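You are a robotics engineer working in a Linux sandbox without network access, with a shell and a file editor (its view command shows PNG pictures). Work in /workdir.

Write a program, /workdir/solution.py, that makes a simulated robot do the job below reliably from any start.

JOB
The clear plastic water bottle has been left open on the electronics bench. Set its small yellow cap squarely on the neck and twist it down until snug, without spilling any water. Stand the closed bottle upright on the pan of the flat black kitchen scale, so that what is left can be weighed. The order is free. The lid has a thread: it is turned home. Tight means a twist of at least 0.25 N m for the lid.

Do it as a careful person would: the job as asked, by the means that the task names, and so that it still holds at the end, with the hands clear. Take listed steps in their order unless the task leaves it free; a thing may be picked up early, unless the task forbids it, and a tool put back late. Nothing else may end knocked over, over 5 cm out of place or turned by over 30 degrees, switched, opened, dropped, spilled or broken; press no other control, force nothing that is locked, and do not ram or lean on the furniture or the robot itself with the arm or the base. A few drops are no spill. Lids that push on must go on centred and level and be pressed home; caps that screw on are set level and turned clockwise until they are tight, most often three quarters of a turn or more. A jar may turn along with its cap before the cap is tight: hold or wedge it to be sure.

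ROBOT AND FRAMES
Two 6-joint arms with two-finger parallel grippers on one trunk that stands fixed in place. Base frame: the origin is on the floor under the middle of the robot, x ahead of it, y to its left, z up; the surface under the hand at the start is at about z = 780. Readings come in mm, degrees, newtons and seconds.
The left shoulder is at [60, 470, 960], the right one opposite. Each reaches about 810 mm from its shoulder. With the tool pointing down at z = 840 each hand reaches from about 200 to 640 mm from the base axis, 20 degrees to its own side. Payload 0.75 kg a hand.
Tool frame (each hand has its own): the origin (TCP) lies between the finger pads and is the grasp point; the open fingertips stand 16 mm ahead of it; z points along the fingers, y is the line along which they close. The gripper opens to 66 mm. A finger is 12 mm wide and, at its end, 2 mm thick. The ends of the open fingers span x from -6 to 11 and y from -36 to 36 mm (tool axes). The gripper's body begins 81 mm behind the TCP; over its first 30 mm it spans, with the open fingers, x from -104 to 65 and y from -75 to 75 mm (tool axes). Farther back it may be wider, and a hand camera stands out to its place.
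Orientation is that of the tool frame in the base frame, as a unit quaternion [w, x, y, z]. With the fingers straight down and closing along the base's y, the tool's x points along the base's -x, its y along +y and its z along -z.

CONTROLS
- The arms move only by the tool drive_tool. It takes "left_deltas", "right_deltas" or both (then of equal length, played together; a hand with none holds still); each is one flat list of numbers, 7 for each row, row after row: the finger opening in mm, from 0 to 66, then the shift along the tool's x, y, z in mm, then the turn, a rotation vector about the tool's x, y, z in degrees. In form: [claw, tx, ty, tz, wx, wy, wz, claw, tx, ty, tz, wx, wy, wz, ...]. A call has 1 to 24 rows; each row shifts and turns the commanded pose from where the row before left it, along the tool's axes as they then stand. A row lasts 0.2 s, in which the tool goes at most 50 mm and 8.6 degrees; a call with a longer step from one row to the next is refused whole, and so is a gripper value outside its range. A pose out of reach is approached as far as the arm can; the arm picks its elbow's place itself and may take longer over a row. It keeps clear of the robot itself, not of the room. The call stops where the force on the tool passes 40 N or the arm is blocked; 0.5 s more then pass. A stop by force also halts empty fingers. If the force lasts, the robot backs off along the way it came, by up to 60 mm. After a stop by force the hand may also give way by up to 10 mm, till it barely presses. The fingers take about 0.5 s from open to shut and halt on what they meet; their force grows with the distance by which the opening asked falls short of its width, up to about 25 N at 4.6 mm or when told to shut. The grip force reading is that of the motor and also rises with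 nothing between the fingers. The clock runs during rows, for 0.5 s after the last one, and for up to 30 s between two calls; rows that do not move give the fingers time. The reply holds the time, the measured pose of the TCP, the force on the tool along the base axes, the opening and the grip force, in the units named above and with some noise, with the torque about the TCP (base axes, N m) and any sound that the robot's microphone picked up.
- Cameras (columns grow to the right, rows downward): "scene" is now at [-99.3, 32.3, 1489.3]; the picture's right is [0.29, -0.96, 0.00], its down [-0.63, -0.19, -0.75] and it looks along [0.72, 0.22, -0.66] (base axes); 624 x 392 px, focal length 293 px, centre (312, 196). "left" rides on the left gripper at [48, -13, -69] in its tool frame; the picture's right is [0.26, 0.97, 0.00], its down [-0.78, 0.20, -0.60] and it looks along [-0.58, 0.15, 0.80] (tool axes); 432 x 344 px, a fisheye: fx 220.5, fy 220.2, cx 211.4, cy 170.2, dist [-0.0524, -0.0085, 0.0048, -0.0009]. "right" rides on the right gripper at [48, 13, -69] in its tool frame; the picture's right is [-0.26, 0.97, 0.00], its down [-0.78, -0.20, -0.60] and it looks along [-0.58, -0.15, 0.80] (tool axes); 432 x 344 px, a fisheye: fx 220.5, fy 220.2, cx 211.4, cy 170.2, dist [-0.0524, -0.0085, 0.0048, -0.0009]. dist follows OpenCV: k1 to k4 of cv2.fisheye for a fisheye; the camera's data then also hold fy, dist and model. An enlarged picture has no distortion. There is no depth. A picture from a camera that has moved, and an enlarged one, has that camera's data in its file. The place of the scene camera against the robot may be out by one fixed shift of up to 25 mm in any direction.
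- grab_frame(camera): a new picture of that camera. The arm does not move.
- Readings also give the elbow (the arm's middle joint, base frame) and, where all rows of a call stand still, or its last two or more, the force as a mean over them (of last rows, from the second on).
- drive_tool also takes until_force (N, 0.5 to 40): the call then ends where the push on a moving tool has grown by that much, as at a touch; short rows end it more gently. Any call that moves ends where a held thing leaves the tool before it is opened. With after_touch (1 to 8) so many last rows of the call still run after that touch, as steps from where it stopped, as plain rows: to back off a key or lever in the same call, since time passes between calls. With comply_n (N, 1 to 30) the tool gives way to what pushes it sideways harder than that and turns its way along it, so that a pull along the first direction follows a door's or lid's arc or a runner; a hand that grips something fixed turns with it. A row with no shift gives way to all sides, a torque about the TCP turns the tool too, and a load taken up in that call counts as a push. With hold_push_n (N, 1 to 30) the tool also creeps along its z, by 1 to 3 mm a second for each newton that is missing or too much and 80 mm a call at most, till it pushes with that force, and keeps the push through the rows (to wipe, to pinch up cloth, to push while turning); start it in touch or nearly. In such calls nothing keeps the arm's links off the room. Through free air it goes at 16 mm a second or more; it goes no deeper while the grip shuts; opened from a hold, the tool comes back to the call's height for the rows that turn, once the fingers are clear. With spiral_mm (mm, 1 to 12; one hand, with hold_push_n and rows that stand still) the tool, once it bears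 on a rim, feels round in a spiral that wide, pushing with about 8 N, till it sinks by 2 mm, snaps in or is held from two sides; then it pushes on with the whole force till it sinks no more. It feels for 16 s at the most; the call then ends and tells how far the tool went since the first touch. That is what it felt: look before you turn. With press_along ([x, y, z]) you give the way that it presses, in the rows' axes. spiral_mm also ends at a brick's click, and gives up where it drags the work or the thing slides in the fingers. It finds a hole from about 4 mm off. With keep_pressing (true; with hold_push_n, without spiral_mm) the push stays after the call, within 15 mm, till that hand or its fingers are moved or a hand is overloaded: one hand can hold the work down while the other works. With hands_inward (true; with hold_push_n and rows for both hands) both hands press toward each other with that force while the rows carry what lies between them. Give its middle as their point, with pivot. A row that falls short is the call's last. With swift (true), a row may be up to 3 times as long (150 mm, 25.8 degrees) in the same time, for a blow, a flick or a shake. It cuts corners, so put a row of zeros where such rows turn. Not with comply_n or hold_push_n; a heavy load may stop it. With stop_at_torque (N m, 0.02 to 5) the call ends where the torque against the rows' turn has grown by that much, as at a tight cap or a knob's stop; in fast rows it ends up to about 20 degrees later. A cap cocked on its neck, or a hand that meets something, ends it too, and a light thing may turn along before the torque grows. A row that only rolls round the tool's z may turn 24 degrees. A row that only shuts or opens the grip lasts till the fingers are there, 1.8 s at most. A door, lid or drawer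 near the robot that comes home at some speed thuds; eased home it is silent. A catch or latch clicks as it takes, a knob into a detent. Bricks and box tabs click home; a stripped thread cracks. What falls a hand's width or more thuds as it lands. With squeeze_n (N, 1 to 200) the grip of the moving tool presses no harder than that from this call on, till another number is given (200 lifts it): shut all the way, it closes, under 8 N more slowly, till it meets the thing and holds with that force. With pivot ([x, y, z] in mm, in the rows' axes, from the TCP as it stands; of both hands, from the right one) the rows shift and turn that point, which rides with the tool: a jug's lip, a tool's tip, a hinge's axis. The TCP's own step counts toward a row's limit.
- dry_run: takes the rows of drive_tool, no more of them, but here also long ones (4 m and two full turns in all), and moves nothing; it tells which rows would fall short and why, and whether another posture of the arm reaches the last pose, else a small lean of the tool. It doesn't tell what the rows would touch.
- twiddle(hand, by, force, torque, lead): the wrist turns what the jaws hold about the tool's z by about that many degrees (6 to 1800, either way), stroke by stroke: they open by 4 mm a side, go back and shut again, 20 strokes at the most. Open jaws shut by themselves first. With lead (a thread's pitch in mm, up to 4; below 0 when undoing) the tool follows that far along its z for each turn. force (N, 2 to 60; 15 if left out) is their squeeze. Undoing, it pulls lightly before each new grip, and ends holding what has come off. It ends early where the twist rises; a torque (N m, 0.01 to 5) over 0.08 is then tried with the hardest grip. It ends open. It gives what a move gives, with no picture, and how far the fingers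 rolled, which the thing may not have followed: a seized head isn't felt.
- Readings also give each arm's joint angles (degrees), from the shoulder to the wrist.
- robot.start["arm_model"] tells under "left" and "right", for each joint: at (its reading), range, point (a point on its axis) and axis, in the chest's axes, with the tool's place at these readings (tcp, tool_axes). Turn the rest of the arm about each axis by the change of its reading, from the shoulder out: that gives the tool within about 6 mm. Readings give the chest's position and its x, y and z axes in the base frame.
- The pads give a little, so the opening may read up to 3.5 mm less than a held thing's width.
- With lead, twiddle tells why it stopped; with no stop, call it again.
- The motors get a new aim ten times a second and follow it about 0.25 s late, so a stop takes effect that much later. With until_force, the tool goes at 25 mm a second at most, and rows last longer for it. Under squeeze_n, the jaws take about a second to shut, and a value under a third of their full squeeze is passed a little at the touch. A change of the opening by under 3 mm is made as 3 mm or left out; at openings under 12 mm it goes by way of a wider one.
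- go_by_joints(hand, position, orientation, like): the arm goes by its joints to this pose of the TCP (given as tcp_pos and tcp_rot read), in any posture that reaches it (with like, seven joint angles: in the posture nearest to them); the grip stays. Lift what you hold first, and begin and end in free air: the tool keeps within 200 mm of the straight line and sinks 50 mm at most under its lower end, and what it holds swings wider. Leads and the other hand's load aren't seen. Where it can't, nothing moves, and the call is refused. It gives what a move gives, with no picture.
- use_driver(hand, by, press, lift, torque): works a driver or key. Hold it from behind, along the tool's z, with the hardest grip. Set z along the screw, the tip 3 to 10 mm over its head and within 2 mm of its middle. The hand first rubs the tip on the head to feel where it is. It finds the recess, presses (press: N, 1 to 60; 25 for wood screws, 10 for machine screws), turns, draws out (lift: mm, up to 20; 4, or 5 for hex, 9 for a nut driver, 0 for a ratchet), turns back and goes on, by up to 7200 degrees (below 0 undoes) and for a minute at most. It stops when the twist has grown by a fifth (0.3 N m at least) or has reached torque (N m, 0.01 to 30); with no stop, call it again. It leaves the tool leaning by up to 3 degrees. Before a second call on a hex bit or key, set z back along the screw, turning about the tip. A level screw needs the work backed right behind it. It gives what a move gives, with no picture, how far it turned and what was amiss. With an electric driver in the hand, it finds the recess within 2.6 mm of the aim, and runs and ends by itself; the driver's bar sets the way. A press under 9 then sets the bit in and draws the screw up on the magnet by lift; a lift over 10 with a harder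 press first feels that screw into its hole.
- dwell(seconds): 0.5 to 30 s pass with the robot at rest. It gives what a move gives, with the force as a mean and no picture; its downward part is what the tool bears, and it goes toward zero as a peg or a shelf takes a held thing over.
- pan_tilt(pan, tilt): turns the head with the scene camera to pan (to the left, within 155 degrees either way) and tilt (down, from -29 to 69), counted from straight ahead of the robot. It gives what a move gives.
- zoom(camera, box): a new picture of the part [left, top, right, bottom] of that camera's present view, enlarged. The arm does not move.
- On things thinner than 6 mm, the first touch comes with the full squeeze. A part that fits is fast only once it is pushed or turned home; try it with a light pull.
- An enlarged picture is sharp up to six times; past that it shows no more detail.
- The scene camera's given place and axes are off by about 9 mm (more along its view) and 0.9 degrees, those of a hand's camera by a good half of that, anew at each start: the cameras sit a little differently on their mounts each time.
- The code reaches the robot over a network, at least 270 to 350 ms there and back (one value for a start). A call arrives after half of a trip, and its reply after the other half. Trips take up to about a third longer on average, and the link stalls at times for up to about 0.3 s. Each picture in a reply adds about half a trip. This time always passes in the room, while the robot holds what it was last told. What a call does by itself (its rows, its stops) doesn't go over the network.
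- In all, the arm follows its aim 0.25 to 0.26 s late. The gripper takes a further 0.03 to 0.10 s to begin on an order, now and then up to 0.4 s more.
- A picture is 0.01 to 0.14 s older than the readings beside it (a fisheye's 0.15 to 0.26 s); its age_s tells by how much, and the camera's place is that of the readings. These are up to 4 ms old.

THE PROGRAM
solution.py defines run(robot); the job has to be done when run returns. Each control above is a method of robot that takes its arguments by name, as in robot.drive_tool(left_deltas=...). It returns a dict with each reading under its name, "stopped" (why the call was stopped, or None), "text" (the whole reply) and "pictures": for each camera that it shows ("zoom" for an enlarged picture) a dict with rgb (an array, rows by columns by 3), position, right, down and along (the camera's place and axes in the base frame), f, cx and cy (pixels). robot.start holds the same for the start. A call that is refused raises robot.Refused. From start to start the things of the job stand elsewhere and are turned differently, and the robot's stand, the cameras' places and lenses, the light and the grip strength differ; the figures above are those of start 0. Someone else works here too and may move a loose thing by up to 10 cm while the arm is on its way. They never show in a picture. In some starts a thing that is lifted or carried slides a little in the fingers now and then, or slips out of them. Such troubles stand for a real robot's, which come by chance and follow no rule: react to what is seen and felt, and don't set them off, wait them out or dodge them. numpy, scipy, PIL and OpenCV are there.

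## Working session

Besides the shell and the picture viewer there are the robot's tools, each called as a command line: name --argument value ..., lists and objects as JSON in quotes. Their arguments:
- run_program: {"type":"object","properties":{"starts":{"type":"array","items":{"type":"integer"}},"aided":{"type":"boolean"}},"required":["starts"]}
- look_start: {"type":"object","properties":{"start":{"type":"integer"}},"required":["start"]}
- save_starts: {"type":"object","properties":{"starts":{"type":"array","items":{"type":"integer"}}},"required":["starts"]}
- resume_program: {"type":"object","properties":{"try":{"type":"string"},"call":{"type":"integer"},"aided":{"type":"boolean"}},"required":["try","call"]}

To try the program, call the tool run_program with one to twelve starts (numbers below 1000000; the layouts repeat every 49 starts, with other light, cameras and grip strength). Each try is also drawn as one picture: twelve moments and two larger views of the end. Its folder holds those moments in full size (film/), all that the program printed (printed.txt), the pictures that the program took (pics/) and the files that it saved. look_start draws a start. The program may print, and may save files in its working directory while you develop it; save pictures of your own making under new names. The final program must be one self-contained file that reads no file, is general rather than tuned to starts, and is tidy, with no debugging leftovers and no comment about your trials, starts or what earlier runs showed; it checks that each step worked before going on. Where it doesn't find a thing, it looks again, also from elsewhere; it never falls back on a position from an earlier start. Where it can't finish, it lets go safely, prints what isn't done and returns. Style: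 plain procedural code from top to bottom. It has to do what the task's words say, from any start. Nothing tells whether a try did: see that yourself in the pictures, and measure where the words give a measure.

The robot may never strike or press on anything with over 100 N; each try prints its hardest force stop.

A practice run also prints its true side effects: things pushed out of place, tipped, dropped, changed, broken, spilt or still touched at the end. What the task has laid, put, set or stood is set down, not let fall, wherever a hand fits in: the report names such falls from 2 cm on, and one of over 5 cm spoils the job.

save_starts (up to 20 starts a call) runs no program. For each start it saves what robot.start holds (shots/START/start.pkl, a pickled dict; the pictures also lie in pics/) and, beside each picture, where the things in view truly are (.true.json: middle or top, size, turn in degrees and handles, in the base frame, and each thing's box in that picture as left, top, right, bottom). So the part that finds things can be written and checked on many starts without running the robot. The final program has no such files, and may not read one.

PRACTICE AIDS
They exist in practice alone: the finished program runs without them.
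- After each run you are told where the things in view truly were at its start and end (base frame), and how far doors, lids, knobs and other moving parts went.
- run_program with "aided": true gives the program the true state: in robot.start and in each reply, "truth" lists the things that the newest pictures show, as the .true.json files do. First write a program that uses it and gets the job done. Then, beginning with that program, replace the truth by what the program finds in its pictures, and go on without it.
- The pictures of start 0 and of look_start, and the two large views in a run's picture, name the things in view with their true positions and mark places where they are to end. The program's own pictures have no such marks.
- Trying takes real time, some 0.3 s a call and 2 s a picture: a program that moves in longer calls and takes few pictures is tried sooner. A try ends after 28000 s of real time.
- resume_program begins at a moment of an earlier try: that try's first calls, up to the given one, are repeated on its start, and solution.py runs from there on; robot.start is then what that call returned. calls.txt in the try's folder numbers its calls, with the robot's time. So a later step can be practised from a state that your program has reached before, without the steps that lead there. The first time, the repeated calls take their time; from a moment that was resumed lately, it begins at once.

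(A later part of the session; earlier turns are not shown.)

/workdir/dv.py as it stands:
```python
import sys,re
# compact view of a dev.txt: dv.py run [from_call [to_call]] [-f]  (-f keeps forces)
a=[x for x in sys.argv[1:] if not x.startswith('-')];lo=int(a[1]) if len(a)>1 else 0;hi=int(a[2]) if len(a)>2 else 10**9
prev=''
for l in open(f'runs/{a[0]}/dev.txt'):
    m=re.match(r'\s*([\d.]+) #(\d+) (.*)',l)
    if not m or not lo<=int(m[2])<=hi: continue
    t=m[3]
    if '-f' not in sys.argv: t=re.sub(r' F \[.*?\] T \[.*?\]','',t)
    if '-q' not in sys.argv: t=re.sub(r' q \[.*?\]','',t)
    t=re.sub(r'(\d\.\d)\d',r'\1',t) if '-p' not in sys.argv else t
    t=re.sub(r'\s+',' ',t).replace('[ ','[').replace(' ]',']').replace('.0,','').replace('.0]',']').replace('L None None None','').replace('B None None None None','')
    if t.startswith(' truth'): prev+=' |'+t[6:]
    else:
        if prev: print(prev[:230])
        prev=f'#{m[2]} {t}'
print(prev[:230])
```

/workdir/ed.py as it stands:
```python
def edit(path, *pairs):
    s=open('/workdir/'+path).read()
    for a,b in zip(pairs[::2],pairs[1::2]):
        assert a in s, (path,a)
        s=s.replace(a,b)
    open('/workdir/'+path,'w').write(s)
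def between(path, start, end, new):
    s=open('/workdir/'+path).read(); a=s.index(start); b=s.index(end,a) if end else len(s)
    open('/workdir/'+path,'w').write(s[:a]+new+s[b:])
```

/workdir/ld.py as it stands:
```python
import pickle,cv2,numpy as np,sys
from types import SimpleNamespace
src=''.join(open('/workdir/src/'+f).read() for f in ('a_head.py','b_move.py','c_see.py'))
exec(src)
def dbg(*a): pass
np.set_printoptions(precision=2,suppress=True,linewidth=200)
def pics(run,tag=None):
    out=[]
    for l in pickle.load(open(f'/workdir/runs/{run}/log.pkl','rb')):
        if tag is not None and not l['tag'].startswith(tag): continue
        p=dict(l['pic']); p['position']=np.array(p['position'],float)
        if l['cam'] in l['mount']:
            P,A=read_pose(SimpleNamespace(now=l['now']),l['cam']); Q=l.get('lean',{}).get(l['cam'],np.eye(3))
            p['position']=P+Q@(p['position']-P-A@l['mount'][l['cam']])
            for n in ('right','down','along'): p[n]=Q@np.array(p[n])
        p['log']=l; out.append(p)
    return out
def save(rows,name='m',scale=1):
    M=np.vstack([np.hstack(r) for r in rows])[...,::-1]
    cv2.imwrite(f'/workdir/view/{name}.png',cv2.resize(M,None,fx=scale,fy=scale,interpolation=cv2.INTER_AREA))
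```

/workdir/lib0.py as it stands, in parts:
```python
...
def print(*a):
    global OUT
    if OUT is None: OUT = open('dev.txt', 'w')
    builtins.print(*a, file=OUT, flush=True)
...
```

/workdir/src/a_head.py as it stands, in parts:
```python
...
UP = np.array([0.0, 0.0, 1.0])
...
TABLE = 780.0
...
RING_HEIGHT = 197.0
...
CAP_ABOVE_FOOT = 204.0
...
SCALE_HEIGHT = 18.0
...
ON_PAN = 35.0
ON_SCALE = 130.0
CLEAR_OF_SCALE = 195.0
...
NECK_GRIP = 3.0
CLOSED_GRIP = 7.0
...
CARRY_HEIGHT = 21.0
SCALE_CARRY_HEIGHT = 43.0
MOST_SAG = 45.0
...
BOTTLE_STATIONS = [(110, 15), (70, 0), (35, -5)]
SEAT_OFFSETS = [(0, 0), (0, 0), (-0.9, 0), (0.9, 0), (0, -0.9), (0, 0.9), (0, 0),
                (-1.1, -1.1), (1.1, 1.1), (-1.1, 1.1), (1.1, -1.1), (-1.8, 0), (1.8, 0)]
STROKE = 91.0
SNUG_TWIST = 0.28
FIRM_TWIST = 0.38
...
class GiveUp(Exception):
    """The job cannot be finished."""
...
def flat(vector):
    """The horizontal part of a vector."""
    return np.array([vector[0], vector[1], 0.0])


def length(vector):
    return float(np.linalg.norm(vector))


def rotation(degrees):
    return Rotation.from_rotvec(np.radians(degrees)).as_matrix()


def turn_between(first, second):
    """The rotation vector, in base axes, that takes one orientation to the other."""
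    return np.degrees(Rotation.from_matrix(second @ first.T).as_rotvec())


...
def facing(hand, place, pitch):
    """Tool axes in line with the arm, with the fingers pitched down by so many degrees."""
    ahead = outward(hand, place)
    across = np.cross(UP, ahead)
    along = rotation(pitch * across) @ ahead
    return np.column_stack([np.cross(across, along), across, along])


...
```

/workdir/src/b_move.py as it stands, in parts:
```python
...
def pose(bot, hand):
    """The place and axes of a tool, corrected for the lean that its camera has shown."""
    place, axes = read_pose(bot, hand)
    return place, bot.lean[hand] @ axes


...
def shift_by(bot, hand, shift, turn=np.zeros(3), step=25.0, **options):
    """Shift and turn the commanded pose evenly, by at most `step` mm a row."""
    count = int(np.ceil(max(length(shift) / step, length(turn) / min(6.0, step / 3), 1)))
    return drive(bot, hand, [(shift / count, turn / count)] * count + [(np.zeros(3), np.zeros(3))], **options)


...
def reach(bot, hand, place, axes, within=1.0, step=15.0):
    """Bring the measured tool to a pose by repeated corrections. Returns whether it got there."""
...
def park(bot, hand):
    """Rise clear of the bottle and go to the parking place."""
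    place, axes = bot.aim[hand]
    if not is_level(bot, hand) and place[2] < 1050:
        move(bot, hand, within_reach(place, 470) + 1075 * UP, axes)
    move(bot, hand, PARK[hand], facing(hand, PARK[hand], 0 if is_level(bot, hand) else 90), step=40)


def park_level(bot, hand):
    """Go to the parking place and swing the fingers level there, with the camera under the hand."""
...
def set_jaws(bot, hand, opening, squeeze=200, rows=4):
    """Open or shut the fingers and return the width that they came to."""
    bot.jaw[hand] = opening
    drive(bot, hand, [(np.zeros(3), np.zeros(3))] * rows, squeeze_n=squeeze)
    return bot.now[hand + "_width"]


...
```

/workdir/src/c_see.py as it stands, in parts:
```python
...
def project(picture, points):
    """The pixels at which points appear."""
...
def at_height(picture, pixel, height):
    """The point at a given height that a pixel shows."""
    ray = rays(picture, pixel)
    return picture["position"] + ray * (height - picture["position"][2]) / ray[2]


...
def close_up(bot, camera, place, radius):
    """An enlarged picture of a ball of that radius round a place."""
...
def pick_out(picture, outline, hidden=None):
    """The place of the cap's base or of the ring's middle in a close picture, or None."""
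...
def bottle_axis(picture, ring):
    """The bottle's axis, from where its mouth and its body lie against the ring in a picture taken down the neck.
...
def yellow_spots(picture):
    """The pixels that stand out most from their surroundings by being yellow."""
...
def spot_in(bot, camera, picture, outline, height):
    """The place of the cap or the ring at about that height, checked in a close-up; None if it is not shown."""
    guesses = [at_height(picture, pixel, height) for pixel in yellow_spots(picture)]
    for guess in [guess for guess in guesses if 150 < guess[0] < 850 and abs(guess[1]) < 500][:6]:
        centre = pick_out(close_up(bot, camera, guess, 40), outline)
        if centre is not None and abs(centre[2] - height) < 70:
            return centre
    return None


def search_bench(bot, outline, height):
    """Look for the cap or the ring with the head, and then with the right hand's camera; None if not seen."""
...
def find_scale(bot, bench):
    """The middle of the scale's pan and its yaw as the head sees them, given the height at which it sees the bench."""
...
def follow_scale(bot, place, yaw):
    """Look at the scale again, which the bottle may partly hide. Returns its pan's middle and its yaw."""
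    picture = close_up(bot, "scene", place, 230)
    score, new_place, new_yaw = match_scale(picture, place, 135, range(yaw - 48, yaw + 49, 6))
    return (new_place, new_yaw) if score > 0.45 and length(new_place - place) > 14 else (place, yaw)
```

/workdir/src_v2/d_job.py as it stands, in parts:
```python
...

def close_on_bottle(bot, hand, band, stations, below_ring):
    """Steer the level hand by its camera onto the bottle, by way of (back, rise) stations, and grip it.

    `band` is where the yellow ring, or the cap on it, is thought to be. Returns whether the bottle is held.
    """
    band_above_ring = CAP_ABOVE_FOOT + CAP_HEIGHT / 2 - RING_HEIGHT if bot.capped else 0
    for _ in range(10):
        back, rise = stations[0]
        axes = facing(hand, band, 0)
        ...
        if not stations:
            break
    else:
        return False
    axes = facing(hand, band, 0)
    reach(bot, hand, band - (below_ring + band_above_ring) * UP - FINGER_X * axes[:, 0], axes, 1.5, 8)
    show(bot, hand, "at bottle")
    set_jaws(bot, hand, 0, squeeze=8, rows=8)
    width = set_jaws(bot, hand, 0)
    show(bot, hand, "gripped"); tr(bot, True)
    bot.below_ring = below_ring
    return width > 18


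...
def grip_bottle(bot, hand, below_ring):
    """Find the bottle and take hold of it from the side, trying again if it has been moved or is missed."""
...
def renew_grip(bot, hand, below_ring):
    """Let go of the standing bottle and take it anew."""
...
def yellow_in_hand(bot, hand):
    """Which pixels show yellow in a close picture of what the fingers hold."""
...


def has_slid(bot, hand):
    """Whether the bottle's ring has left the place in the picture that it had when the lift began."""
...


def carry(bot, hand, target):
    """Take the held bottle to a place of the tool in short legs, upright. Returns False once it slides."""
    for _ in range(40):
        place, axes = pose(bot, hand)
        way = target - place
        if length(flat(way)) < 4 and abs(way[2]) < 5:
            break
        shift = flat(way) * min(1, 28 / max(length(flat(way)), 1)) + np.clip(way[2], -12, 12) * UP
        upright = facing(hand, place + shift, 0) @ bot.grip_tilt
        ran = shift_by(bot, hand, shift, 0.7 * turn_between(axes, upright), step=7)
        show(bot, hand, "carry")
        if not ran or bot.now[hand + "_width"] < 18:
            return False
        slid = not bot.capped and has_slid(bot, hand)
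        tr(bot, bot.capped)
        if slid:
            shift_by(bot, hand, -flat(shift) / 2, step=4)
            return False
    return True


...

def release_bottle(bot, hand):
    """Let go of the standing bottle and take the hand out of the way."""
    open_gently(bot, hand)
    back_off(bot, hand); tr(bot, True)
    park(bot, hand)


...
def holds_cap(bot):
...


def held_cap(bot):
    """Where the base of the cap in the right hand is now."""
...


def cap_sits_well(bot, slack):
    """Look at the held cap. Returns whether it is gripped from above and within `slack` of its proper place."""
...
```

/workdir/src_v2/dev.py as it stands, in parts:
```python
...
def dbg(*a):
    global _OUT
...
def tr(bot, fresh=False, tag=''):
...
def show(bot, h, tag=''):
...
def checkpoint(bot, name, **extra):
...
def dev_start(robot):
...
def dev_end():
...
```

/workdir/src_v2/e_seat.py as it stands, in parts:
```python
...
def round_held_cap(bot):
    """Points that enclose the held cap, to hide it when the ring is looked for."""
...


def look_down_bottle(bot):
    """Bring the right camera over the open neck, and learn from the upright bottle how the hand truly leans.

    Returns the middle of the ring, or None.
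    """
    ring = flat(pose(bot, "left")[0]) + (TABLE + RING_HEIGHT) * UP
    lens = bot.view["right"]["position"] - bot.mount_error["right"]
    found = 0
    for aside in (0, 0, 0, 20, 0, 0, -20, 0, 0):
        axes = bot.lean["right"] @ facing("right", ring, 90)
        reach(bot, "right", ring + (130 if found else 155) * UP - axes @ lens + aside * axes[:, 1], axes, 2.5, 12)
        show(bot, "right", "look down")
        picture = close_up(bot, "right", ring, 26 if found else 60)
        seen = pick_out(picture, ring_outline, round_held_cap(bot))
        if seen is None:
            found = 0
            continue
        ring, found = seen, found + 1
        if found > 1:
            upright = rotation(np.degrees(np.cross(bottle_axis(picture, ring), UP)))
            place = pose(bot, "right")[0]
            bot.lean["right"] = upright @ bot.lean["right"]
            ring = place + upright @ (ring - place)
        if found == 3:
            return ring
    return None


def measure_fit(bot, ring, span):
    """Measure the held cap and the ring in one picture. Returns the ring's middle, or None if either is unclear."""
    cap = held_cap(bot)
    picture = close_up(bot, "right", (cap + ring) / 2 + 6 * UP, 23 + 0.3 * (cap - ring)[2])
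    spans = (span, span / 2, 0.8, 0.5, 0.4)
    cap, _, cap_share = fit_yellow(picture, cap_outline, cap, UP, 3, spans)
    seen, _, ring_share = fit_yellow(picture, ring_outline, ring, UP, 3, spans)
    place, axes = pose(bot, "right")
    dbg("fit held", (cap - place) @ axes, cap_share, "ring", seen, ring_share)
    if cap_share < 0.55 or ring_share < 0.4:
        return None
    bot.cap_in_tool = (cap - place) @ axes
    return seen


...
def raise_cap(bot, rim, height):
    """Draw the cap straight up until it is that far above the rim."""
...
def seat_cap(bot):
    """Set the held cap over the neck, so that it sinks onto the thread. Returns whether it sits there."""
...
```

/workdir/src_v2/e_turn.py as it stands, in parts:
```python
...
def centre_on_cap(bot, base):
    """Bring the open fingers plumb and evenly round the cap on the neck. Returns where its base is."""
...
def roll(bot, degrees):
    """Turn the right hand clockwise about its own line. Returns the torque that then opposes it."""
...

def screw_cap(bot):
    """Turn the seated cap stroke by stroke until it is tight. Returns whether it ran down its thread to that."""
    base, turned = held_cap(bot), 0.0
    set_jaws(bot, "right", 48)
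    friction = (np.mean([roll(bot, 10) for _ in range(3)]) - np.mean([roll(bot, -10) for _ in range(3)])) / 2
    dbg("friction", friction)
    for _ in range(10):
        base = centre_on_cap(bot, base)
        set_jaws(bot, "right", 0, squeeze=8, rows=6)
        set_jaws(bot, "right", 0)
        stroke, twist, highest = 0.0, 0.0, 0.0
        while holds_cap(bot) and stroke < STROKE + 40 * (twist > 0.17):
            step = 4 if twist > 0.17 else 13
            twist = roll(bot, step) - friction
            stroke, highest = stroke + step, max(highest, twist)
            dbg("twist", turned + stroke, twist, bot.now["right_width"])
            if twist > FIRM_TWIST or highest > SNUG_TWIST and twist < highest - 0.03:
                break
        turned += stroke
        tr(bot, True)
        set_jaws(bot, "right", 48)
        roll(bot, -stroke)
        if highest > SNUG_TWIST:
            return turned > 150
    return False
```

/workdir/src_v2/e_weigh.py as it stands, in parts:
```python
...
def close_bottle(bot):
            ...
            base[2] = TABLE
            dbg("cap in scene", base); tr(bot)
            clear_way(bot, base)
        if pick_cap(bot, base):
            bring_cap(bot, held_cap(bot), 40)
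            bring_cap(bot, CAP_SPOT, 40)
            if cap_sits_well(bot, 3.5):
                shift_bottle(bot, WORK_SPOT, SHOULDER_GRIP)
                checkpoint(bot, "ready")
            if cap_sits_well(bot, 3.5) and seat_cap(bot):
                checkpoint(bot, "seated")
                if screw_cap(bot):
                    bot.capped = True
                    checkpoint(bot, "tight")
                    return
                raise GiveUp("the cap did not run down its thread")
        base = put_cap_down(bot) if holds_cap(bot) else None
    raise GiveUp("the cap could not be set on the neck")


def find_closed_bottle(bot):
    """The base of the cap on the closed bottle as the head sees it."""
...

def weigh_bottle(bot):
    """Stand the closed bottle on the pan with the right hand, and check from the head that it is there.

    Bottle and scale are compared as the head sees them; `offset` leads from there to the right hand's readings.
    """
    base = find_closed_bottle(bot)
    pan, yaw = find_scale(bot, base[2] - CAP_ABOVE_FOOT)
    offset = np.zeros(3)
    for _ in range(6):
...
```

```bash
cd /workdir && python3 - <<'E'
exec(open('ed.py').read())
edit('src/a_head.py',"SEAT_OFFSETS = ","NECK_VIEWS = [(0, 0)] * 4 + [(15, 0), (0, 0), (-15, 0), (0, 0), (0, 15), (0, 0), (0, -15), (0, 0), (0, 0)]\nSEAT_OFFSETS = ")
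between('src/e_seat.py','    found = 0\n','def measure_fit','''    near, plain_views = False, 0
    for aside in NECK_VIEWS:
        axes = bot.lean["right"] @ facing("right", ring, 90)
        reach(bot, "right", ring + (130 if near else 155) * UP - axes @ lens + axes[:, :2] @ aside, axes, 2.5, 12)
        show(bot, "right", "look down")
        picture = close_up(bot, "right", ring, 26 if near else 60)
        seen = pick_out(picture, ring_outline, round_held_cap(bot))
        if seen is not None and near:
            axis, plain = bottle_axis(picture, seen)
            upright = rotation(np.degrees(np.cross(axis, UP)))
            place = pose(bot, "right")[0]
            bot.lean["right"] = upright @ bot.lean["right"]
            seen = place + upright @ (seen - place)
            plain_views += plain
        near = seen is not None
        ring = seen if near else ring
        if plain_views == 2:
            break
    return ring if near else None


''')
between('src/d_job.py','def carry(','def release_bottle','''def carry(bot, hand, target, watch=True):
    """Take the held bottle to a place of the tool in short legs, upright. Returns False once it slides or is lost."""
    for _ in range(40):
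        place, axes = pose(bot, hand)
        way = target - place
        rise = min(np.clip(way[2] * (0.6 if length(flat(way)) > 10 else 1), -12, 12), place[2] + MOST_SAG - bot.aim[hand][0][2])
        if length(flat(way)) < 4 and (abs(way[2]) < 5 or way[2] > 0 and rise < 2):
            break
        shift = flat(way) * min(1, 28 / max(length(flat(way)), 1)) + rise * UP
        upright = facing(hand, place + shift, 0) @ bot.grip_tilt
        ran = shift_by(bot, hand, shift, 0.7 * turn_between(axes, upright), step=7)
        show(bot, hand, "carry")
        if not ran or not holds_bottle(bot, hand):
            return False
        slid = watch and has_slid(bot, hand)
        tr(bot, bot.capped)
        if slid:
            shift_by(bot, hand, -flat(shift) / 2, step=4)
            return False
    return True


def lift(bot, hand):
    """Raise the bottle, which has just been gripped, a little way straight up. Returns whether it came along."""
    place, axes = pose(bot, hand)
    bot.grip_mark = yellow_in_hand(bot, hand)
    bot.grip_tilt = facing(hand, place, 0).T @ axes
    return carry(bot, hand, place + CARRY_HEIGHT * UP)


def set_down(bot, hand, floor):
    """Lower the held bottle until it stands: the hand then stays put while its aim sinks below it.

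    `floor` is the tool's height at which that is expected; higher up, sticking joints are the likelier cause.
    """
    heights = []
    while holds_bottle(bot, hand) and len(heights) < 45:
        heights.append(pose(bot, hand)[0][2])
        low = heights[-1] < floor + 13
        still = len(heights) > 2 and heights[-3] - heights[-1] < 1.5
        if still and heights[-1] > bot.aim[hand][0][2] + (2 if low else 20):
            return
        if not shift_by(bot, hand, -4 * UP, step=2) and low:
            return
        show(bot, hand, "lower")


def shift_bottle(bot, spot, below_ring):
    """Stand the open bottle on a spot with the left hand, which then holds it that far below the ring."""
    for _ in range(40):
        place = pose(bot, "left")[0]
        arrived = length(flat(place - spot)) < (32 if bot.below_ring == below_ring else 20)
        wanted = below_ring if arrived else NECK_GRIP
        if bot.below_ring != wanted:
            renew_grip(bot, "left", wanted)
        elif arrived:
            return
        else:
            if lift(bot, "left"):
                carry(bot, "left", flat(spot) + (place[2] + CARRY_HEIGHT) * UP)
            set_down(bot, "left", place[2]); tr(bot, True)
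            bot.below_ring = None
    raise GiveUp("the bottle kept sliding in the fingers")


''')
edit('src/d_job.py','''    width = set_jaws(bot, hand, 0)
    show(bot, hand, "gripped"); tr(bot, True)
    bot.below_ring = below_ring
    return width > 18
''','''    set_jaws(bot, hand, 0)
    show(bot, hand, "gripped"); tr(bot, True)
    bot.below_ring = below_ring
    return holds_bottle(bot, hand)
''','def close_on_bottle','''def holds_bottle(bot, hand):
    return bot.jaw[hand] == 0 and bot.now[hand + "_width"] > 18


def close_on_bottle''')
edit('src/e_weigh.py','''                checkpoint(bot, "ready")
            if cap_sits_well(bot, 3.5) and seat_cap(bot):
                checkpoint(bot, "seated")
                if screw_cap(bot):
                    bot.capped = True
                    checkpoint(bot, "tight")
                    return
                raise GiveUp("the cap did not run down its thread")
''','''                checkpoint(bot, "ready")
                if cap_sits_well(bot, 5) and seat_cap(bot) and screw_cap(bot):
                    bot.capped = True
                    checkpoint(bot, "tight")
                    return
''')
between('src/e_weigh.py','def weigh_bottle',None,'''def standing_place(bot, base, pan):
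    """Where the closed bottle stands, from the head's line of sight to its cap and the height that the cap must have."""
    eye = bot.view["scene"]["position"]
    for foot in (pan[2] + SCALE_HEIGHT / 2, pan[2] - SCALE_HEIGHT / 2):
        place = flat(eye + (base - eye) * (foot + CAP_ABOVE_FOOT - eye[2]) / (base[2] - eye[2]))
        if length(place - flat(pan)) < ON_SCALE:
            break
    return place


def carry_to_pan(bot, pan, yaw, offset):
    """Carry the gripped bottle to the pan and set it down there, or on the bench if it slides early on the way."""
    start = pose(bot, "right")[0]
    bench = start[2] - SCALE_HEIGHT * (length(flat(start - pan - offset)) < ON_SCALE)
    height = bench + SCALE_CARRY_HEIGHT
    steady = lift(bot, "right")
    if steady and length(flat(start - pan - offset)) < CLEAR_OF_SCALE + 60:
        steady = carry(bot, "right", flat(start) + height * UP)
    for _ in range(5):
        way = flat(pan + offset - pose(bot, "right")[0])
        if not holds_bottle(bot, "right") or length(way) < (8 if steady else 20):
            break
        if not steady and length(way) > CLEAR_OF_SCALE:
            return set_down(bot, "right", bench)
        steady = carry(bot, "right", flat(pan + offset) + (height + 10 * (not steady)) * UP, watch=steady) and steady
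        pan, yaw = follow_scale(bot, pan, yaw)
    checkpoint(bot, "hover")
    set_down(bot, "right", bench + SCALE_HEIGHT)


def weigh_bottle(bot):
    """Stand the closed bottle on the pan with the right hand, and check from the head that it is there.

    Bottle and scale are compared as the head sees them; `offset` leads from there to the right hand's readings.
    """
    base = find_closed_bottle(bot)
    pan, yaw = find_scale(bot, base[2] - CAP_ABOVE_FOOT)
    for _ in range(10):
        grip_bottle(bot, "right", CLOSED_GRIP)
        hand = pose(bot, "right")[0]
        seen = pick_out(close_up(bot, "scene", hand + 10 * UP, 50), closed_outline)
        offset = flat(hand) - standing_place(bot, base if seen is None else seen, pan)
        dbg("OFFSET", offset, seen)
        carry_to_pan(bot, pan, yaw, offset); tr(bot, True)
        release_bottle(bot, "right")
        base = find_closed_bottle(bot)
        pan, yaw = follow_scale(bot, pan, yaw)
        dbg("CHECK", base, pan, "off", standing_place(bot, base, pan) - flat(pan)); tr(bot)
        if length(standing_place(bot, base, pan) - flat(pan)) < ON_PAN:
            return
    raise GiveUp("the bottle could not be stood on the pan")
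''')
between('src/e_turn.py','def screw_cap',None,'''def grip_cap(bot):
    set_jaws(bot, "right", 0, squeeze=8, rows=6)
    set_jaws(bot, "right", 0)


def take_cap_off(bot, base, turned):
    """Undo a cap that has been turned by so much, and lift it off the neck."""
    for _ in range(int(turned / STROKE) + 2):
        base = centre_on_cap(bot, base)
        roll(bot, STROKE)
        grip_cap(bot)
        roll(bot, -STROKE)
        set_jaws(bot, "right", 48)
        tr(bot, True)
    base = centre_on_cap(bot, base)
    grip_cap(bot)
    place, axes = pose(bot, "right")
    bot.cap_in_tool = (base - place) @ axes
    raise_cap(bot, base, 45)
    if held_cap(bot)[2] < base[2] + 40:
        raise GiveUp("the cap is stuck on the neck")


def screw_cap(bot):
    """Turn the seated cap stroke by stroke until it is tight. A cap that jams early or never takes is lifted off again."""
    checkpoint(bot, "seated")
    base, turned = held_cap(bot), 0.0
    set_jaws(bot, "right", 48)
    friction = (np.mean([roll(bot, 10) for _ in range(3)]) - np.mean([roll(bot, -10) for _ in range(3)])) / 2
    dbg("friction", friction)
    highest = 0.0
    while highest < SNUG_TWIST and turned < 900:
        base = centre_on_cap(bot, base)
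        grip_cap(bot)
        stroke, twist = 0.0, 0.0
        while stroke < STROKE + 40 * (twist > 0.17):
            step = 4 if twist > 0.17 else 13
            twist = roll(bot, step) - friction
            stroke, highest = stroke + step, max(highest, twist)
            dbg("twist", turned + stroke, twist, bot.now["right_width"])
            if twist > FIRM_TWIST or highest > SNUG_TWIST and twist < highest - 0.03:
                break
        turned += stroke
        tr(bot, True)
        set_jaws(bot, "right", 48)
        roll(bot, -stroke)
    if highest > SNUG_TWIST and turned > 150:
        return True
    take_cap_off(bot, base, min(turned, 400))
    return False


''')
E
cat > e21.py <<'E'
def run(robot):
  bot = dev_start(robot)
  try:
    park(bot, "right"); park_level(bot, "left")
    for outline, h in ((ring_outline, RING_HEIGHT), (cap_outline, 0)):
        c0 = CALLS[0]
        c = search_bench(bot, outline, TABLE + h)
        T = bot.robot.truth
        dbg("FOUND", outline.__name__, c, CALLS[0] - c0, T.get('water bottle' if h else 'lid', {}).get('centre'))
  finally:
    dev_end()
E
./mk.sh e21.py
```

```text
(no output)
```

```bash
cd /workdir && cat > t9.py <<'E'
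exec(open('ld.py').read())
import glob
# rank of the true thing among the yellow spots, over all logged half-zoom search pictures
for d in sorted(glob.glob('runs/03[02]_start*')):
    run=d.split('/')[1]; out=[]
    for p in pics(run):
        l=p['log']
        if l['cam']!='scene' or l['box']!=[156,98,468,294]: continue
        T={x['name']:x for x in l['truth']}
        S=yellow_spots(p); r=''
        for n in ('water bottle','lid'):
            if n not in T: r+='-'; continue
            c=np.array(T[n]['centre'],float)
            if n=='water bottle': c[2]+=91
            q=project(p,c)
            if not (10<q[0]<614 and 10<q[1]<382): r+='-'; continue
            G=[s for s in S if 150<at_height(p,s,c[2])[0]<850 and abs(at_height(p,s,c[2])[1])<500]
            dd=[length(s-q) for s in G]
            r+= str(int(np.argmax(np.array(dd)<40))) if dd and min(dd)<40 else 'X'
        out.append(r+'/%d'%len(S))
    print(run,' '.join(out[:14]))
E
python3 t9.py
```

```text
030_start0 30/7 70/8 00/7 00/7 00/4 00/6
030_start3 30/8 40/8 00/6 00/5 00/5 00/9
030_start7 5-/9 3-/7 40/8 00/7 00/6 00/6 00/7
032_start1 32/11 3-/30 31/39 3-/29 21/16 0-/15 00/8 00/10 00/9 00/6
032_start10 30/6 40/24 40/8 00/7 00/8 00/6 00/6 00/7 00/6 00/6 00/6 00/6 X0/6 30/28
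032_start11 30/7 50/7 00/7 00/6 00/6 00/5
032_start2 30/9 40/22 00/7 00/8 00/8 00/5 00/25 00/4 00/27 00/5 00/29 --/3
032_start24 3-/6 40/24 00/5 00/6 00/6 0-/5
032_start25 3-/24 3-/30 3-/32 3-/28 1-/18 3-/25 3-/30 3-/37 4-/31 1-/19 40/26 30/29 30/35 40/29
032_start37 40/9 30/26 50/8 00/6 00/6 00/7 00/6
032_start4 30/7 40/22 00/9 00/9 00/8 00/7
032_start5 10/7 50/28 00/6 00/7 00/7 00/5 00/23 00/5 00/26 00/5 00/24 00/4 --/18 --/9
032_start6 30/7 30/30 50/15 00/6 00/6 00/5 00/6 00/6 00/5
032_start8 1X/6 27/27 3-/29 3-/33 4-/38 2-/33 0-/22 00/6 00/7 00/7 00/6
032_start9 30/8 30/32 00/5 00/6 00/6 00/6
```

```bash
cd /workdir && python3 - <<'E'
exec(open('ed.py').read())
edit('src/c_see.py',"abs(guess[1]) < 500][:6]","abs(guess[1]) < 500][:10]")
edit('src/e_weigh.py','''        steady = carry(bot, "right", flat(start) + height * UP)
''','''        steady = carry(bot, "right", flat(start) + height * UP)
    if not steady:
        return set_down(bot, "right", start[2])
''')
edit('src/e_turn.py','''    while highest < SNUG_TWIST and turned < 900:
''','''    for _ in range(10):
''','''        while stroke < STROKE''','''        while holds_cap(bot) and stroke < STROKE''','''        roll(bot, -stroke)
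    if highest''','''        roll(bot, -stroke)
        if highest > SNUG_TWIST:
            break
    if highest''')
E
./mk.sh e21.py
```

```text
(no output)
```

run_program --starts '[49,50,61,62,63,64,65,66,67,68,69,70]' --aided true

```text
start 49: the program ran to its end; ended at 15 s after 13 calls; force stops 0; side effects: none; picture: runs/033_start49/film.png
truly, at the start (base frame, mm): water bottle middle [462.0, 43.0, 886.0], turned 107.0 degrees; kitchen scale pan top [675.0, -140.0, 798.0], turned -90.0 degrees; lid middle [450.0, -100.0, 786.0], turned -90.0 degrees
truly, at the end (base frame, mm): water bottle middle [462.0, 43.0, 886.0], turned 107.0 degrees; kitchen scale pan top [675.0, -140.0, 798.0], turned -90.0 degrees; kitchen scale tare button middle [571.0, -195.0, 799.0], slid to -0.0 (shut 0.0, open 2.0); propeller tray middle [577.0, 500.0, 789.0], turned -90.0 degrees; lid middle [450.0, -100.0, 786.0], turned -90.0 degrees
truly, parts that move: kitchen scale tare button slides from 0 (shut) to 2 (open) mm: -0 at the start, -0 to -0 on the way, -0 at the end; throttle stick turns from 0 (shut) to 48 (open) degrees: -0 at the start, -0 to -0 on the way, -0 at the end; arming switch turns from 0 (shut) to 40 (open) degrees: -0 at the start, -0 to -0 on the way, -0 at the end

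start 50: the program ran to its end; ended at 56 s after 68 calls; force stops 0; side effects: none; picture: runs/033_start50/film.png
truly, at the start (base frame, mm): water bottle middle [373.0, -65.0, 886.0], turned 104.0 degrees; kitchen scale pan top [675.0, -140.0, 798.0], turned -90.0 degrees; lid middle [450.0, -100.0, 786.0], turned -90.0 degrees
truly, at the end (base frame, mm): water bottle middle [373.0, -65.0, 886.0], turned 104.0 degrees; kitchen scale pan top [675.0, -140.0, 798.0], turned -90.0 degrees; propeller tray middle [577.0, 500.0, 789.0], turned -90.0 degrees; lid middle [450.0, -100.0, 786.0], turned -90.0 degrees
truly, parts that move: kitchen scale tare button slides from 0 (shut) to 2 (open) mm: -0 at the start, -0 to -0 on the way, -0 at the end; throttle stick turns from 0 (shut) to 48 (open) degrees: -0 at the start, -0 to -0 on the way, -0 at the end

start 61: the program ran to its end; ended at 15 s after 14 calls; force stops 0; side effects: none; picture: runs/033_start61/film.png
truly, at the start (base frame, mm): water bottle middle [436.0, 28.0, 886.0], turned -11.0 degrees; kitchen scale pan top [675.0, -190.0, 798.0], turned -90.0 degrees; lid middle [450.0, -150.0, 786.0], turned -90.0 degrees
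truly, at the end (base frame, mm): water bottle middle [436.0, 28.0, 886.0], turned -11.0 degrees; kitchen scale pan top [675.0, -190.0, 798.0], turned -90.0 degrees; lid middle [450.0, -150.0, 786.0], turned -90.0 degrees; propeller tray middle [577.0, 450.0, 789.0], turned -90.0 degrees; kitchen scale tare button middle [571.0, -245.0, 799.0], slid to -0.0 (shut 0.0, open 2.0)
truly, parts that move: kitchen scale tare button slides from 0 (shut) to 2 (open) mm: -0 at the start, -0 to -0 on the way, -0 at the end; throttle stick turns from 0 (shut) to 48 (open) degrees: -0 at the start, -0 to -0 on the way, -0 at the end

start 62: the program ran to its end; ended at 14 s after 13 calls; force stops 0; side effects: none; picture: runs/033_start62/film.png
truly, at the start (base frame, mm): water bottle middle [430.0, 20.0, 886.0], turned 10.0 degrees; kitchen scale pan top [675.0, -140.0, 798.0], turned -90.0 degrees; lid middle [450.0, -100.0, 786.0], turned -90.0 degrees
truly, at the end (base frame, mm): water bottle middle [430.0, 20.0, 886.0], turned 10.0 degrees; kitchen scale pan top [675.0, -140.0, 798.0], turned -90.0 degrees; propeller tray middle [577.0, 500.0, 789.0], turned -90.0 degrees; kitchen scale tare button middle [571.0, -195.0, 799.0], slid to -0.0 (shut 0.0, open 2.0); lid middle [450.0, -100.0, 786.0], turned -90.0 degrees; radio transmitter middle [649.0, 140.0, 800.0], turned -90.0 degrees
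truly, parts that move: throttle stick turns from 0 (shut) to 48 (open) degrees: -0 at the start, -0 to -0 on the way, -0 at the end; kitchen scale tare button slides from 0 (shut) to 2 (open) mm: -0 at the start, -0 to -0 on the way, -0 at the end; radio power key slides from 0 (shut) to 2 (open) mm: -0 at the start, -0 to -0 on the way, -0 at the end; arming switch turns from 0 (shut) to 40 (open) degrees: -0 at the start, -0 to -0 on the way, -0 at the end

start 63: the program ran to its end; ended at 13 s after 12 calls; force stops 0; side effects: none; picture: runs/033_start63/film.png
truly, at the start (base frame, mm): water bottle middle [387.0, 77.0, 886.0], turned -104.0 degrees; kitchen scale pan top [675.0, -90.0, 798.0], turned -90.0 degrees; lid middle [450.0, -50.0, 786.0], turned -90.0 degrees; radio transmitter middle [649.0, 190.0, 800.0], turned -90.0 degrees
truly, at the end (base frame, mm): water bottle middle [387.0, 77.0, 886.0], turned -104.0 degrees; kitchen scale pan top [675.0, -90.0, 798.0], turned -90.0 degrees; propeller tray middle [577.0, 550.0, 789.0], turned -90.0 degrees; radio transmitter middle [649.0, 190.0, 800.0], turned -90.0 degrees; lid middle [450.0, -50.0, 786.0], turned -90.0 degrees
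truly, parts that move: throttle stick turns from 0 (shut) to 48 (open) degrees: -0 at the start, -0 to -0 on the way, -0 at the end; arming switch turns from 0 (shut) to 40 (open) degrees: -0 at the start, -0 to -0 on the way, -0 at the end; kitchen scale tare button slides from 0 (shut) to 2 (open) mm: -0 at the start, -0 to -0 on the way, -0 at the end; radio power key slides from 0 (shut) to 2 (open) mm: -0 at the start, -0 to -0 on the way, -0 at the end; pitch stick turns from 0 (shut) to 24 (open) degrees: -0 at the start, -0 to -0 on the way, -0 at the end

start 64: the program ran to its end; ended at 15 s after 13 calls; force stops 0; side effects: none; picture: runs/033_start64/film.png
truly, at the start (base frame, mm): water bottle middle [427.0, 46.0, 886.0], turned -124.0 degrees; kitchen scale pan top [675.0, -190.0, 798.0], turned -90.0 degrees; lid middle [450.0, -150.0, 786.0], turned -90.0 degrees
truly, at the end (base frame, mm): water bottle middle [427.0, 46.0, 886.0], turned -124.0 degrees; kitchen scale pan top [675.0, -190.0, 798.0], turned -90.0 degrees; propeller tray middle [577.0, 450.0, 789.0], turned -90.0 degrees; lid middle [450.0, -150.0, 786.0], turned -90.0 degrees; kitchen scale tare button middle [571.0, -245.0, 799.0], slid to -0.0 (shut 0.0, open 2.0)
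truly, parts that move: kitchen scale tare button slides from 0 (shut) to 2 (open) mm: -0 at the start, -0 to -0 on the way, -0 at the end

start 65: the program ran to its end; ended at 14 s after 11 calls; force stops 0; side effects: none; picture: runs/033_start65/film.png
truly, at the start (base frame, mm): water bottle middle [453.0, -68.0, 886.0], turned 71.0 degrees; kitchen scale pan top [675.0, -190.0, 798.0], turned -90.0 degrees; lid middle [450.0, -150.0, 786.0], turned -90.0 degrees
truly, at the end (base frame, mm): water bottle middle [453.0, -68.0, 886.0], turned 71.0 degrees; kitchen scale pan top [675.0, -190.0, 798.0], turned -90.0 degrees; lid middle [450.0, -150.0, 786.0], turned -90.0 degrees; kitchen scale tare button middle [571.0, -245.0, 799.0], slid to -0.0 (shut 0.0, open 2.0); propeller tray middle [577.0, 450.0, 789.0], turned -90.0 degrees
truly, parts that move: kitchen scale tare button slides from 0 (shut) to 2 (open) mm: -0 at the start, -0 to -0 on the way, -0 at the end

start 66: the program ran to its end; ended at 15 s after 13 calls; force stops 0; side effects: none; picture: runs/033_start66/film.png
truly, at the start (base frame, mm): water bottle middle [488.0, 139.0, 886.0], turned -74.0 degrees; kitchen scale pan top [675.0, -140.0, 798.0], turned -90.0 degrees; lid middle [450.0, -100.0, 786.0], turned -90.0 degrees
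truly, at the end (base frame, mm): water bottle middle [488.0, 139.0, 886.0], turned -74.0 degrees; kitchen scale pan top [675.0, -140.0, 798.0], turned -90.0 degrees; propeller tray middle [577.0, 500.0, 789.0], turned -90.0 degrees; lid middle [450.0, -100.0, 786.0], turned -90.0 degrees
truly, parts that move: kitchen scale tare button slides from 0 (shut) to 2 (open) mm: -0 at the start, -0 to -0 on the way, -0 at the end

start 67: the program ran to its end; ended at 13 s after 9 calls; force stops 0; side effects: none; picture: runs/033_start67/film.png
truly, at the start (base frame, mm): water bottle middle [361.0, -15.0, 886.0], turned 141.0 degrees; kitchen scale pan top [675.0, -140.0, 798.0], turned -90.0 degrees; lid middle [450.0, -100.0, 786.0], turned -90.0 degrees
truly, at the end (base frame, mm): water bottle middle [361.0, -15.0, 886.0], turned 141.0 degrees; kitchen scale pan top [675.0, -140.0, 798.0], turned -90.0 degrees; propeller tray middle [577.0, 500.0, 789.0], turned -90.0 degrees; kitchen scale tare button middle [571.0, -195.0, 799.0], slid to -0.0 (shut 0.0, open 2.0); lid middle [450.0, -100.0, 786.0], turned -90.0 degrees
truly, parts that move: kitchen scale tare button slides from 0 (shut) to 2 (open) mm: -0 at the start, -0 to -0 on the way, -0 at the end; throttle stick turns from 0 (shut) to 48 (open) degrees: -0 at the start, -0 to -0 on the way, -0 at the end

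start 68: the program ran to its end; ended at 13 s after 9 calls; force stops 0; side effects: none; picture: runs/033_start68/film.png
truly, at the start (base frame, mm): water bottle middle [405.0, 55.0, 886.0], turned 67.0 degrees; kitchen scale pan top [675.0, -90.0, 798.0], turned -90.0 degrees; lid middle [450.0, -50.0, 786.0], turned -90.0 degrees
truly, at the end (base frame, mm): water bottle middle [405.0, 55.0, 886.0], turned 67.0 degrees; kitchen scale pan top [675.0, -90.0, 798.0], turned -90.0 degrees; propeller tray middle [577.0, 550.0, 789.0], turned -90.0 degrees; kitchen scale tare button middle [571.0, -145.0, 799.0], slid to -0.0 (shut 0.0, open 2.0); radio transmitter middle [649.0, 190.0, 800.0], turned -90.0 degrees
truly, parts that move: throttle stick turns from 0 (shut) to 48 (open) degrees: -0 at the start, -0 to -0 on the way, -0 at the end; radio power key slides from 0 (shut) to 2 (open) mm: -0 at the start, -0 to -0 on the way, -0 at the end; kitchen scale tare button slides from 0 (shut) to 2 (open) mm: -0 at the start, -0 to -0 on the way, -0 at the end; pitch stick turns from 0 (shut) to 24 (open) degrees: -0 at the start, -0 to -0 on the way, -0 at the end

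start 69: the program ran to its end; ended at 54 s after 67 calls; force stops 0; side effects: none; picture: runs/033_start69/film.png
truly, at the start (base frame, mm): water bottle middle [378.0, -62.0, 886.0], turned -61.0 degrees; kitchen scale pan top [675.0, -140.0, 798.0], turned -90.0 degrees; lid middle [450.0, -100.0, 786.0], turned -90.0 degrees
truly, at the end (base frame, mm): water bottle middle [378.0, -62.0, 886.0], turned -61.0 degrees; kitchen scale pan top [675.0, -140.0, 798.0], turned -90.0 degrees; propeller tray middle [577.0, 500.0, 789.0], turned -90.0 degrees; lid middle [450.0, -100.0, 786.0], turned -90.0 degrees
truly, parts that move: kitchen scale tare button slides from 0 (shut) to 2 (open) mm: -0 at the start, -0 to -0 on the way, -0 at the end; throttle stick turns from 0 (shut) to 48 (open) degrees: -0 at the start, -0 to -0 on the way, -0 at the end; arming switch turns from 0 (shut) to 40 (open) degrees: -0 at the start, -0 to -0 on the way, -0 at the end

start 70: the program ran to its end; ended at 14 s after 13 calls; force stops 0; side effects: none; picture: runs/033_start70/film.png
truly, at the start (base frame, mm): water bottle middle [452.0, 47.0, 886.0], turned -153.0 degrees; kitchen scale pan top [675.0, -140.0, 798.0], turned -90.0 degrees; lid middle [450.0, -100.0, 786.0], turned -90.0 degrees
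truly, at the end (base frame, mm): water bottle middle [452.0, 47.0, 886.0], turned -153.0 degrees; kitchen scale pan top [675.0, -140.0, 798.0], turned -90.0 degrees; propeller tray middle [577.0, 500.0, 789.0], turned -90.0 degrees; kitchen scale tare button middle [571.0, -195.0, 799.0], slid to -0.0 (shut 0.0, open 2.0); lid middle [450.0, -100.0, 786.0], turned -90.0 degrees
truly, parts that move: kitchen scale tare button slides from 0 (shut) to 2 (open) mm: -0 at the start, -0 to -0 on the way, -0 at the end; throttle stick turns from 0 (shut) to 48 (open) degrees: -0 at the start, -0 to -0 on the way, -0 at the end; arming switch turns from 0 (shut) to 40 (open) degrees: -0 at the start, -0 to -0 on the way, -0 at the end
```

```bash
cd /workdir && for d in runs/033_*; do echo $d $(grep FOUND $d/dev.txt | sed 's/.*FOUND//; s/  */ /g'); done; python3 dv.py 033_start50 | tail -32 | cut -c1-150
```

```text
runs/033_start49 ring_outline [482.55 33.08 979.81] 8 [462.0, 43.0, 886.0] cap_outline [ 462.61 -114.02 786.69] 2 [450.0, -100.0, 786.0]
runs/033_start50 ring_outline [ 361.13 -64.94 1002.13] 5 [373.0, -65.0, 886.0] cap_outline [439.94 -97.65 774.51] 60 [450.0, -100.0, 786.0]
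runs/033_start61 ring_outline [423.53 28.92 985.51] 9 [436.0, 28.0, 886.0] cap_outline [ 436.21 -151.63 785.66] 2 [450.0, -150.0, 786.0]
runs/033_start62 ring_outline [ 433.68 11.41 1000.22] 8 [430.0, 20.0, 886.0] cap_outline [ 446.65 -110.96 808.53] 2 [450.0, -100.0, 786.0]
runs/033_start63 ring_outline [ 384.68 81.73 1000.43] 7 [387.0, 77.0, 886.0] cap_outline [440.63 -48.7 810.83] 2 [450.0, -50.0, 786.0]
runs/033_start64 ring_outline [441.38 53.2 976.65] 8 [427.0, 46.0, 886.0] cap_outline [ 457.01 -150.24 789.34] 2 [450.0, -150.0, 786.0]
runs/033_start65 ring_outline [459.37 -71.01 981.69] 6 [453.0, -68.0, 886.0] cap_outline [ 447.25 -151.31 788.49] 2 [450.0, -150.0, 786.0]
runs/033_start66 ring_outline [505.2 153.84 972.29] 8 [488.0, 139.0, 886.0] cap_outline [459.44 -85.79 775.24] 2 [450.0, -100.0, 786.0]
runs/033_start67 ring_outline [358. -16.92 993.45] 4 [361.0, -15.0, 886.0] cap_outline [ 443.12 -102.28 799.41] 2 [450.0, -100.0, 786.0]
runs/033_start68 ring_outline [414.9 48.26 991.68] 4 [405.0, 55.0, 886.0] cap_outline [454.18 -59.29 796.74] 2 None
runs/033_start69 ring_outline [388.73 -56.33 980.42] 4 [378.0, -62.0, 886.0] cap_outline [447.85 -86.25 783.55] 60 [450.0, -100.0, 786.0]
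runs/033_start70 ring_outline [480.76 20.04 965.29] 8 [452.0, 47.0, 886.0] cap_outline [ 471.77 -132.66 770.36] 2 [450.0, -100.0, 786.0]
#30 pick_out cap_outline 1348 [380.3 -72.0 976] [472.5 -92.3 882.1] 0.4
#30 pick_out cap_outline 478 [706.6 -143.1 662.8] [505.5 -99.5 850.] 0.3
#31 pick_out cap_outline 1334 [423.1 -81.3 926.1] [471.3 -92.2 883.3] 0.4
#31 pick_out cap_outline 466 [731.8 -149.0 638.4] [731.8 -149.0 638.4] 0.0
#33 pick_out cap_outline 85 [3480.8 1375.1 -1229.3] [3515.9 1386.0 -1257.2] 0.2
#37 pick_out cap_outline 1193 [422.8 -65.0 933.5] [480.3 -69.3 883.3] 0.5
#37 pick_out cap_outline 614 [705.9 -144.7 485.1] [615.0 -118.5 595.5] 0.0
#37 pick_out cap_outline 409 [724.2 -85.9 663.4] [503.6 -70.7 861.4] 0.3
#38 pick_out cap_outline 1168 [422.7 -65.2 933.5] [471.5 -69.0 891.6] 0.4
#38 pick_out cap_outline 612 [700.8 -143.7 491.2] [597.5 -116.1 616.3] 0.0
#38 pick_out cap_outline 407 [726.4 -85.6 661.1] [502.4 -70.7 862.6] 0.3
#39 pick_out cap_outline 1199 [418.6 -64.6 938.3] [479.4 -69.3 884.2] 0.5
#39 pick_out cap_outline 416 [724.2 -85.9 663.4] [501.4 -70.6 863.5] 0.3
#39 pick_out cap_outline 396 [1171.9 -212.3 -56.7] [1395.3 -243.2 -319.2] 0.0
#40 pick_out cap_outline 1170 [419.5 -64.7 937.1] [480.9 -69.3 882.6] 0.5
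#40 pick_out cap_outline 613 [717.9 -146.6 470.1] [619.5 -118.7 590.2] 0.0
#40 pick_out cap_outline 400 [713.3 -84.8 673.3] [506.2 -70.9 859] 0.3
#43 pick_out cap_outline 134 [3329.4 1512.7 -1073.4] [3858.8 1749.1 -1463.9] 0.1
#48 pick_out cap_outline 1205 [423.5 -71.5 935.4] [463.6 -76.8 902.8] 0.4
#48 pick_out cap_outline 443 [711.2 -109.4 686.3] [505.7 -82.4 864.5] 0.3
#49 pick_out cap_outline 1223 [421.8 -71.1 937.3] [482.1 -79.3 886] 0.4
#49 pick_out cap_outline 457 [720.0 -111.1 678.6] [518.0 -84.0 853.5] 0.3
#50 pick_out cap_outline 1188 [429.9 -72.2 928.9] [466.8 -76.8 900] 0.3
#50 pick_out cap_outline 435 [757.7 -116.5 643.9] [524.8 -85.0 847.1] 0.3
#54 pick_out cap_outline 6652 [434.6 -93.7 774.7] [434.3 -97.0 782.7] 0.5
#55 pick_out cap_outline 11414 [517.5 -230.5 1021.3] [498.0 -236.6 1047.8] 0.1
#55 pick_out cap_outline 920 [774.6 -206.7 910.7] [774.6 -206.7 910.7] 0.0
#56 pick_out cap_outline 1396 [363.1 6.2 904.2] [363.3 0.1 917.7] 0.2
#56 pick_out cap_outline 312 [409.1 680.7 392.6] [403.3 621.5 440.3] 0.1
#62 pick_out cap_outline 2384 [455.6 -28.4 656.8] [469.9 2.1 593.5] 0.1
#67 pick_out cap_outline 10529 [440.6 -97.2 771.8] [439.9 -97.6 774.5] 0.8
#68 FOUND cap_outline [439.9 -97.6 774.5] 60 [450 -100 786]
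```

```bash
cd /workdir && cat > t1.py <<'E'
exec(open('ld.py').read())
rows=[]
for run in ('033_start50','033_start69'):
    P=[p for p in pics(run) if p['log']['cam']=='right']
    print([(p['log']['call'],p['log']['box']) for p in P])
    W=[i for i,p in enumerate(P) if p['log']['box'] is None]
    sel=[P[W[0]],P[W[0]+1],P[W[-1]],P[-1]]
    rows.append([cv2.resize(p['rgb'],(432,344)) for p in sel])
save(rows,scale=0.9)
E
python3 t1.py
```

```text
[(53, None), (54, [260, 79, 317, 137]), (55, [177, 203, 234, 260]), (56, [346, 93, 403, 151]), (57, [160, 156, 217, 213]), (58, [282, 215, 339, 272]), (59, [260, 134, 317, 191]), (60, [239, 171, 296, 228]), (61, [247, 193, 304, 250]), (62, [288, 72, 345, 130]), (63, [271, 169, 328, 226]), (66, None), (67, [163, 82, 220, 140])]
[(52, None), (53, [255, 93, 312, 150]), (54, [277, 143, 334, 201]), (55, [296, 210, 353, 268]), (56, [141, 164, 198, 221]), (57, [237, 182, 294, 240]), (58, [246, 204, 303, 262]), (59, [286, 194, 343, 252]), (60, [374, 76, 432, 134]), (61, [268, 180, 325, 238]), (62, [348, 152, 405, 210]), (65, None), (66, [165, 92, 222, 149])]
```

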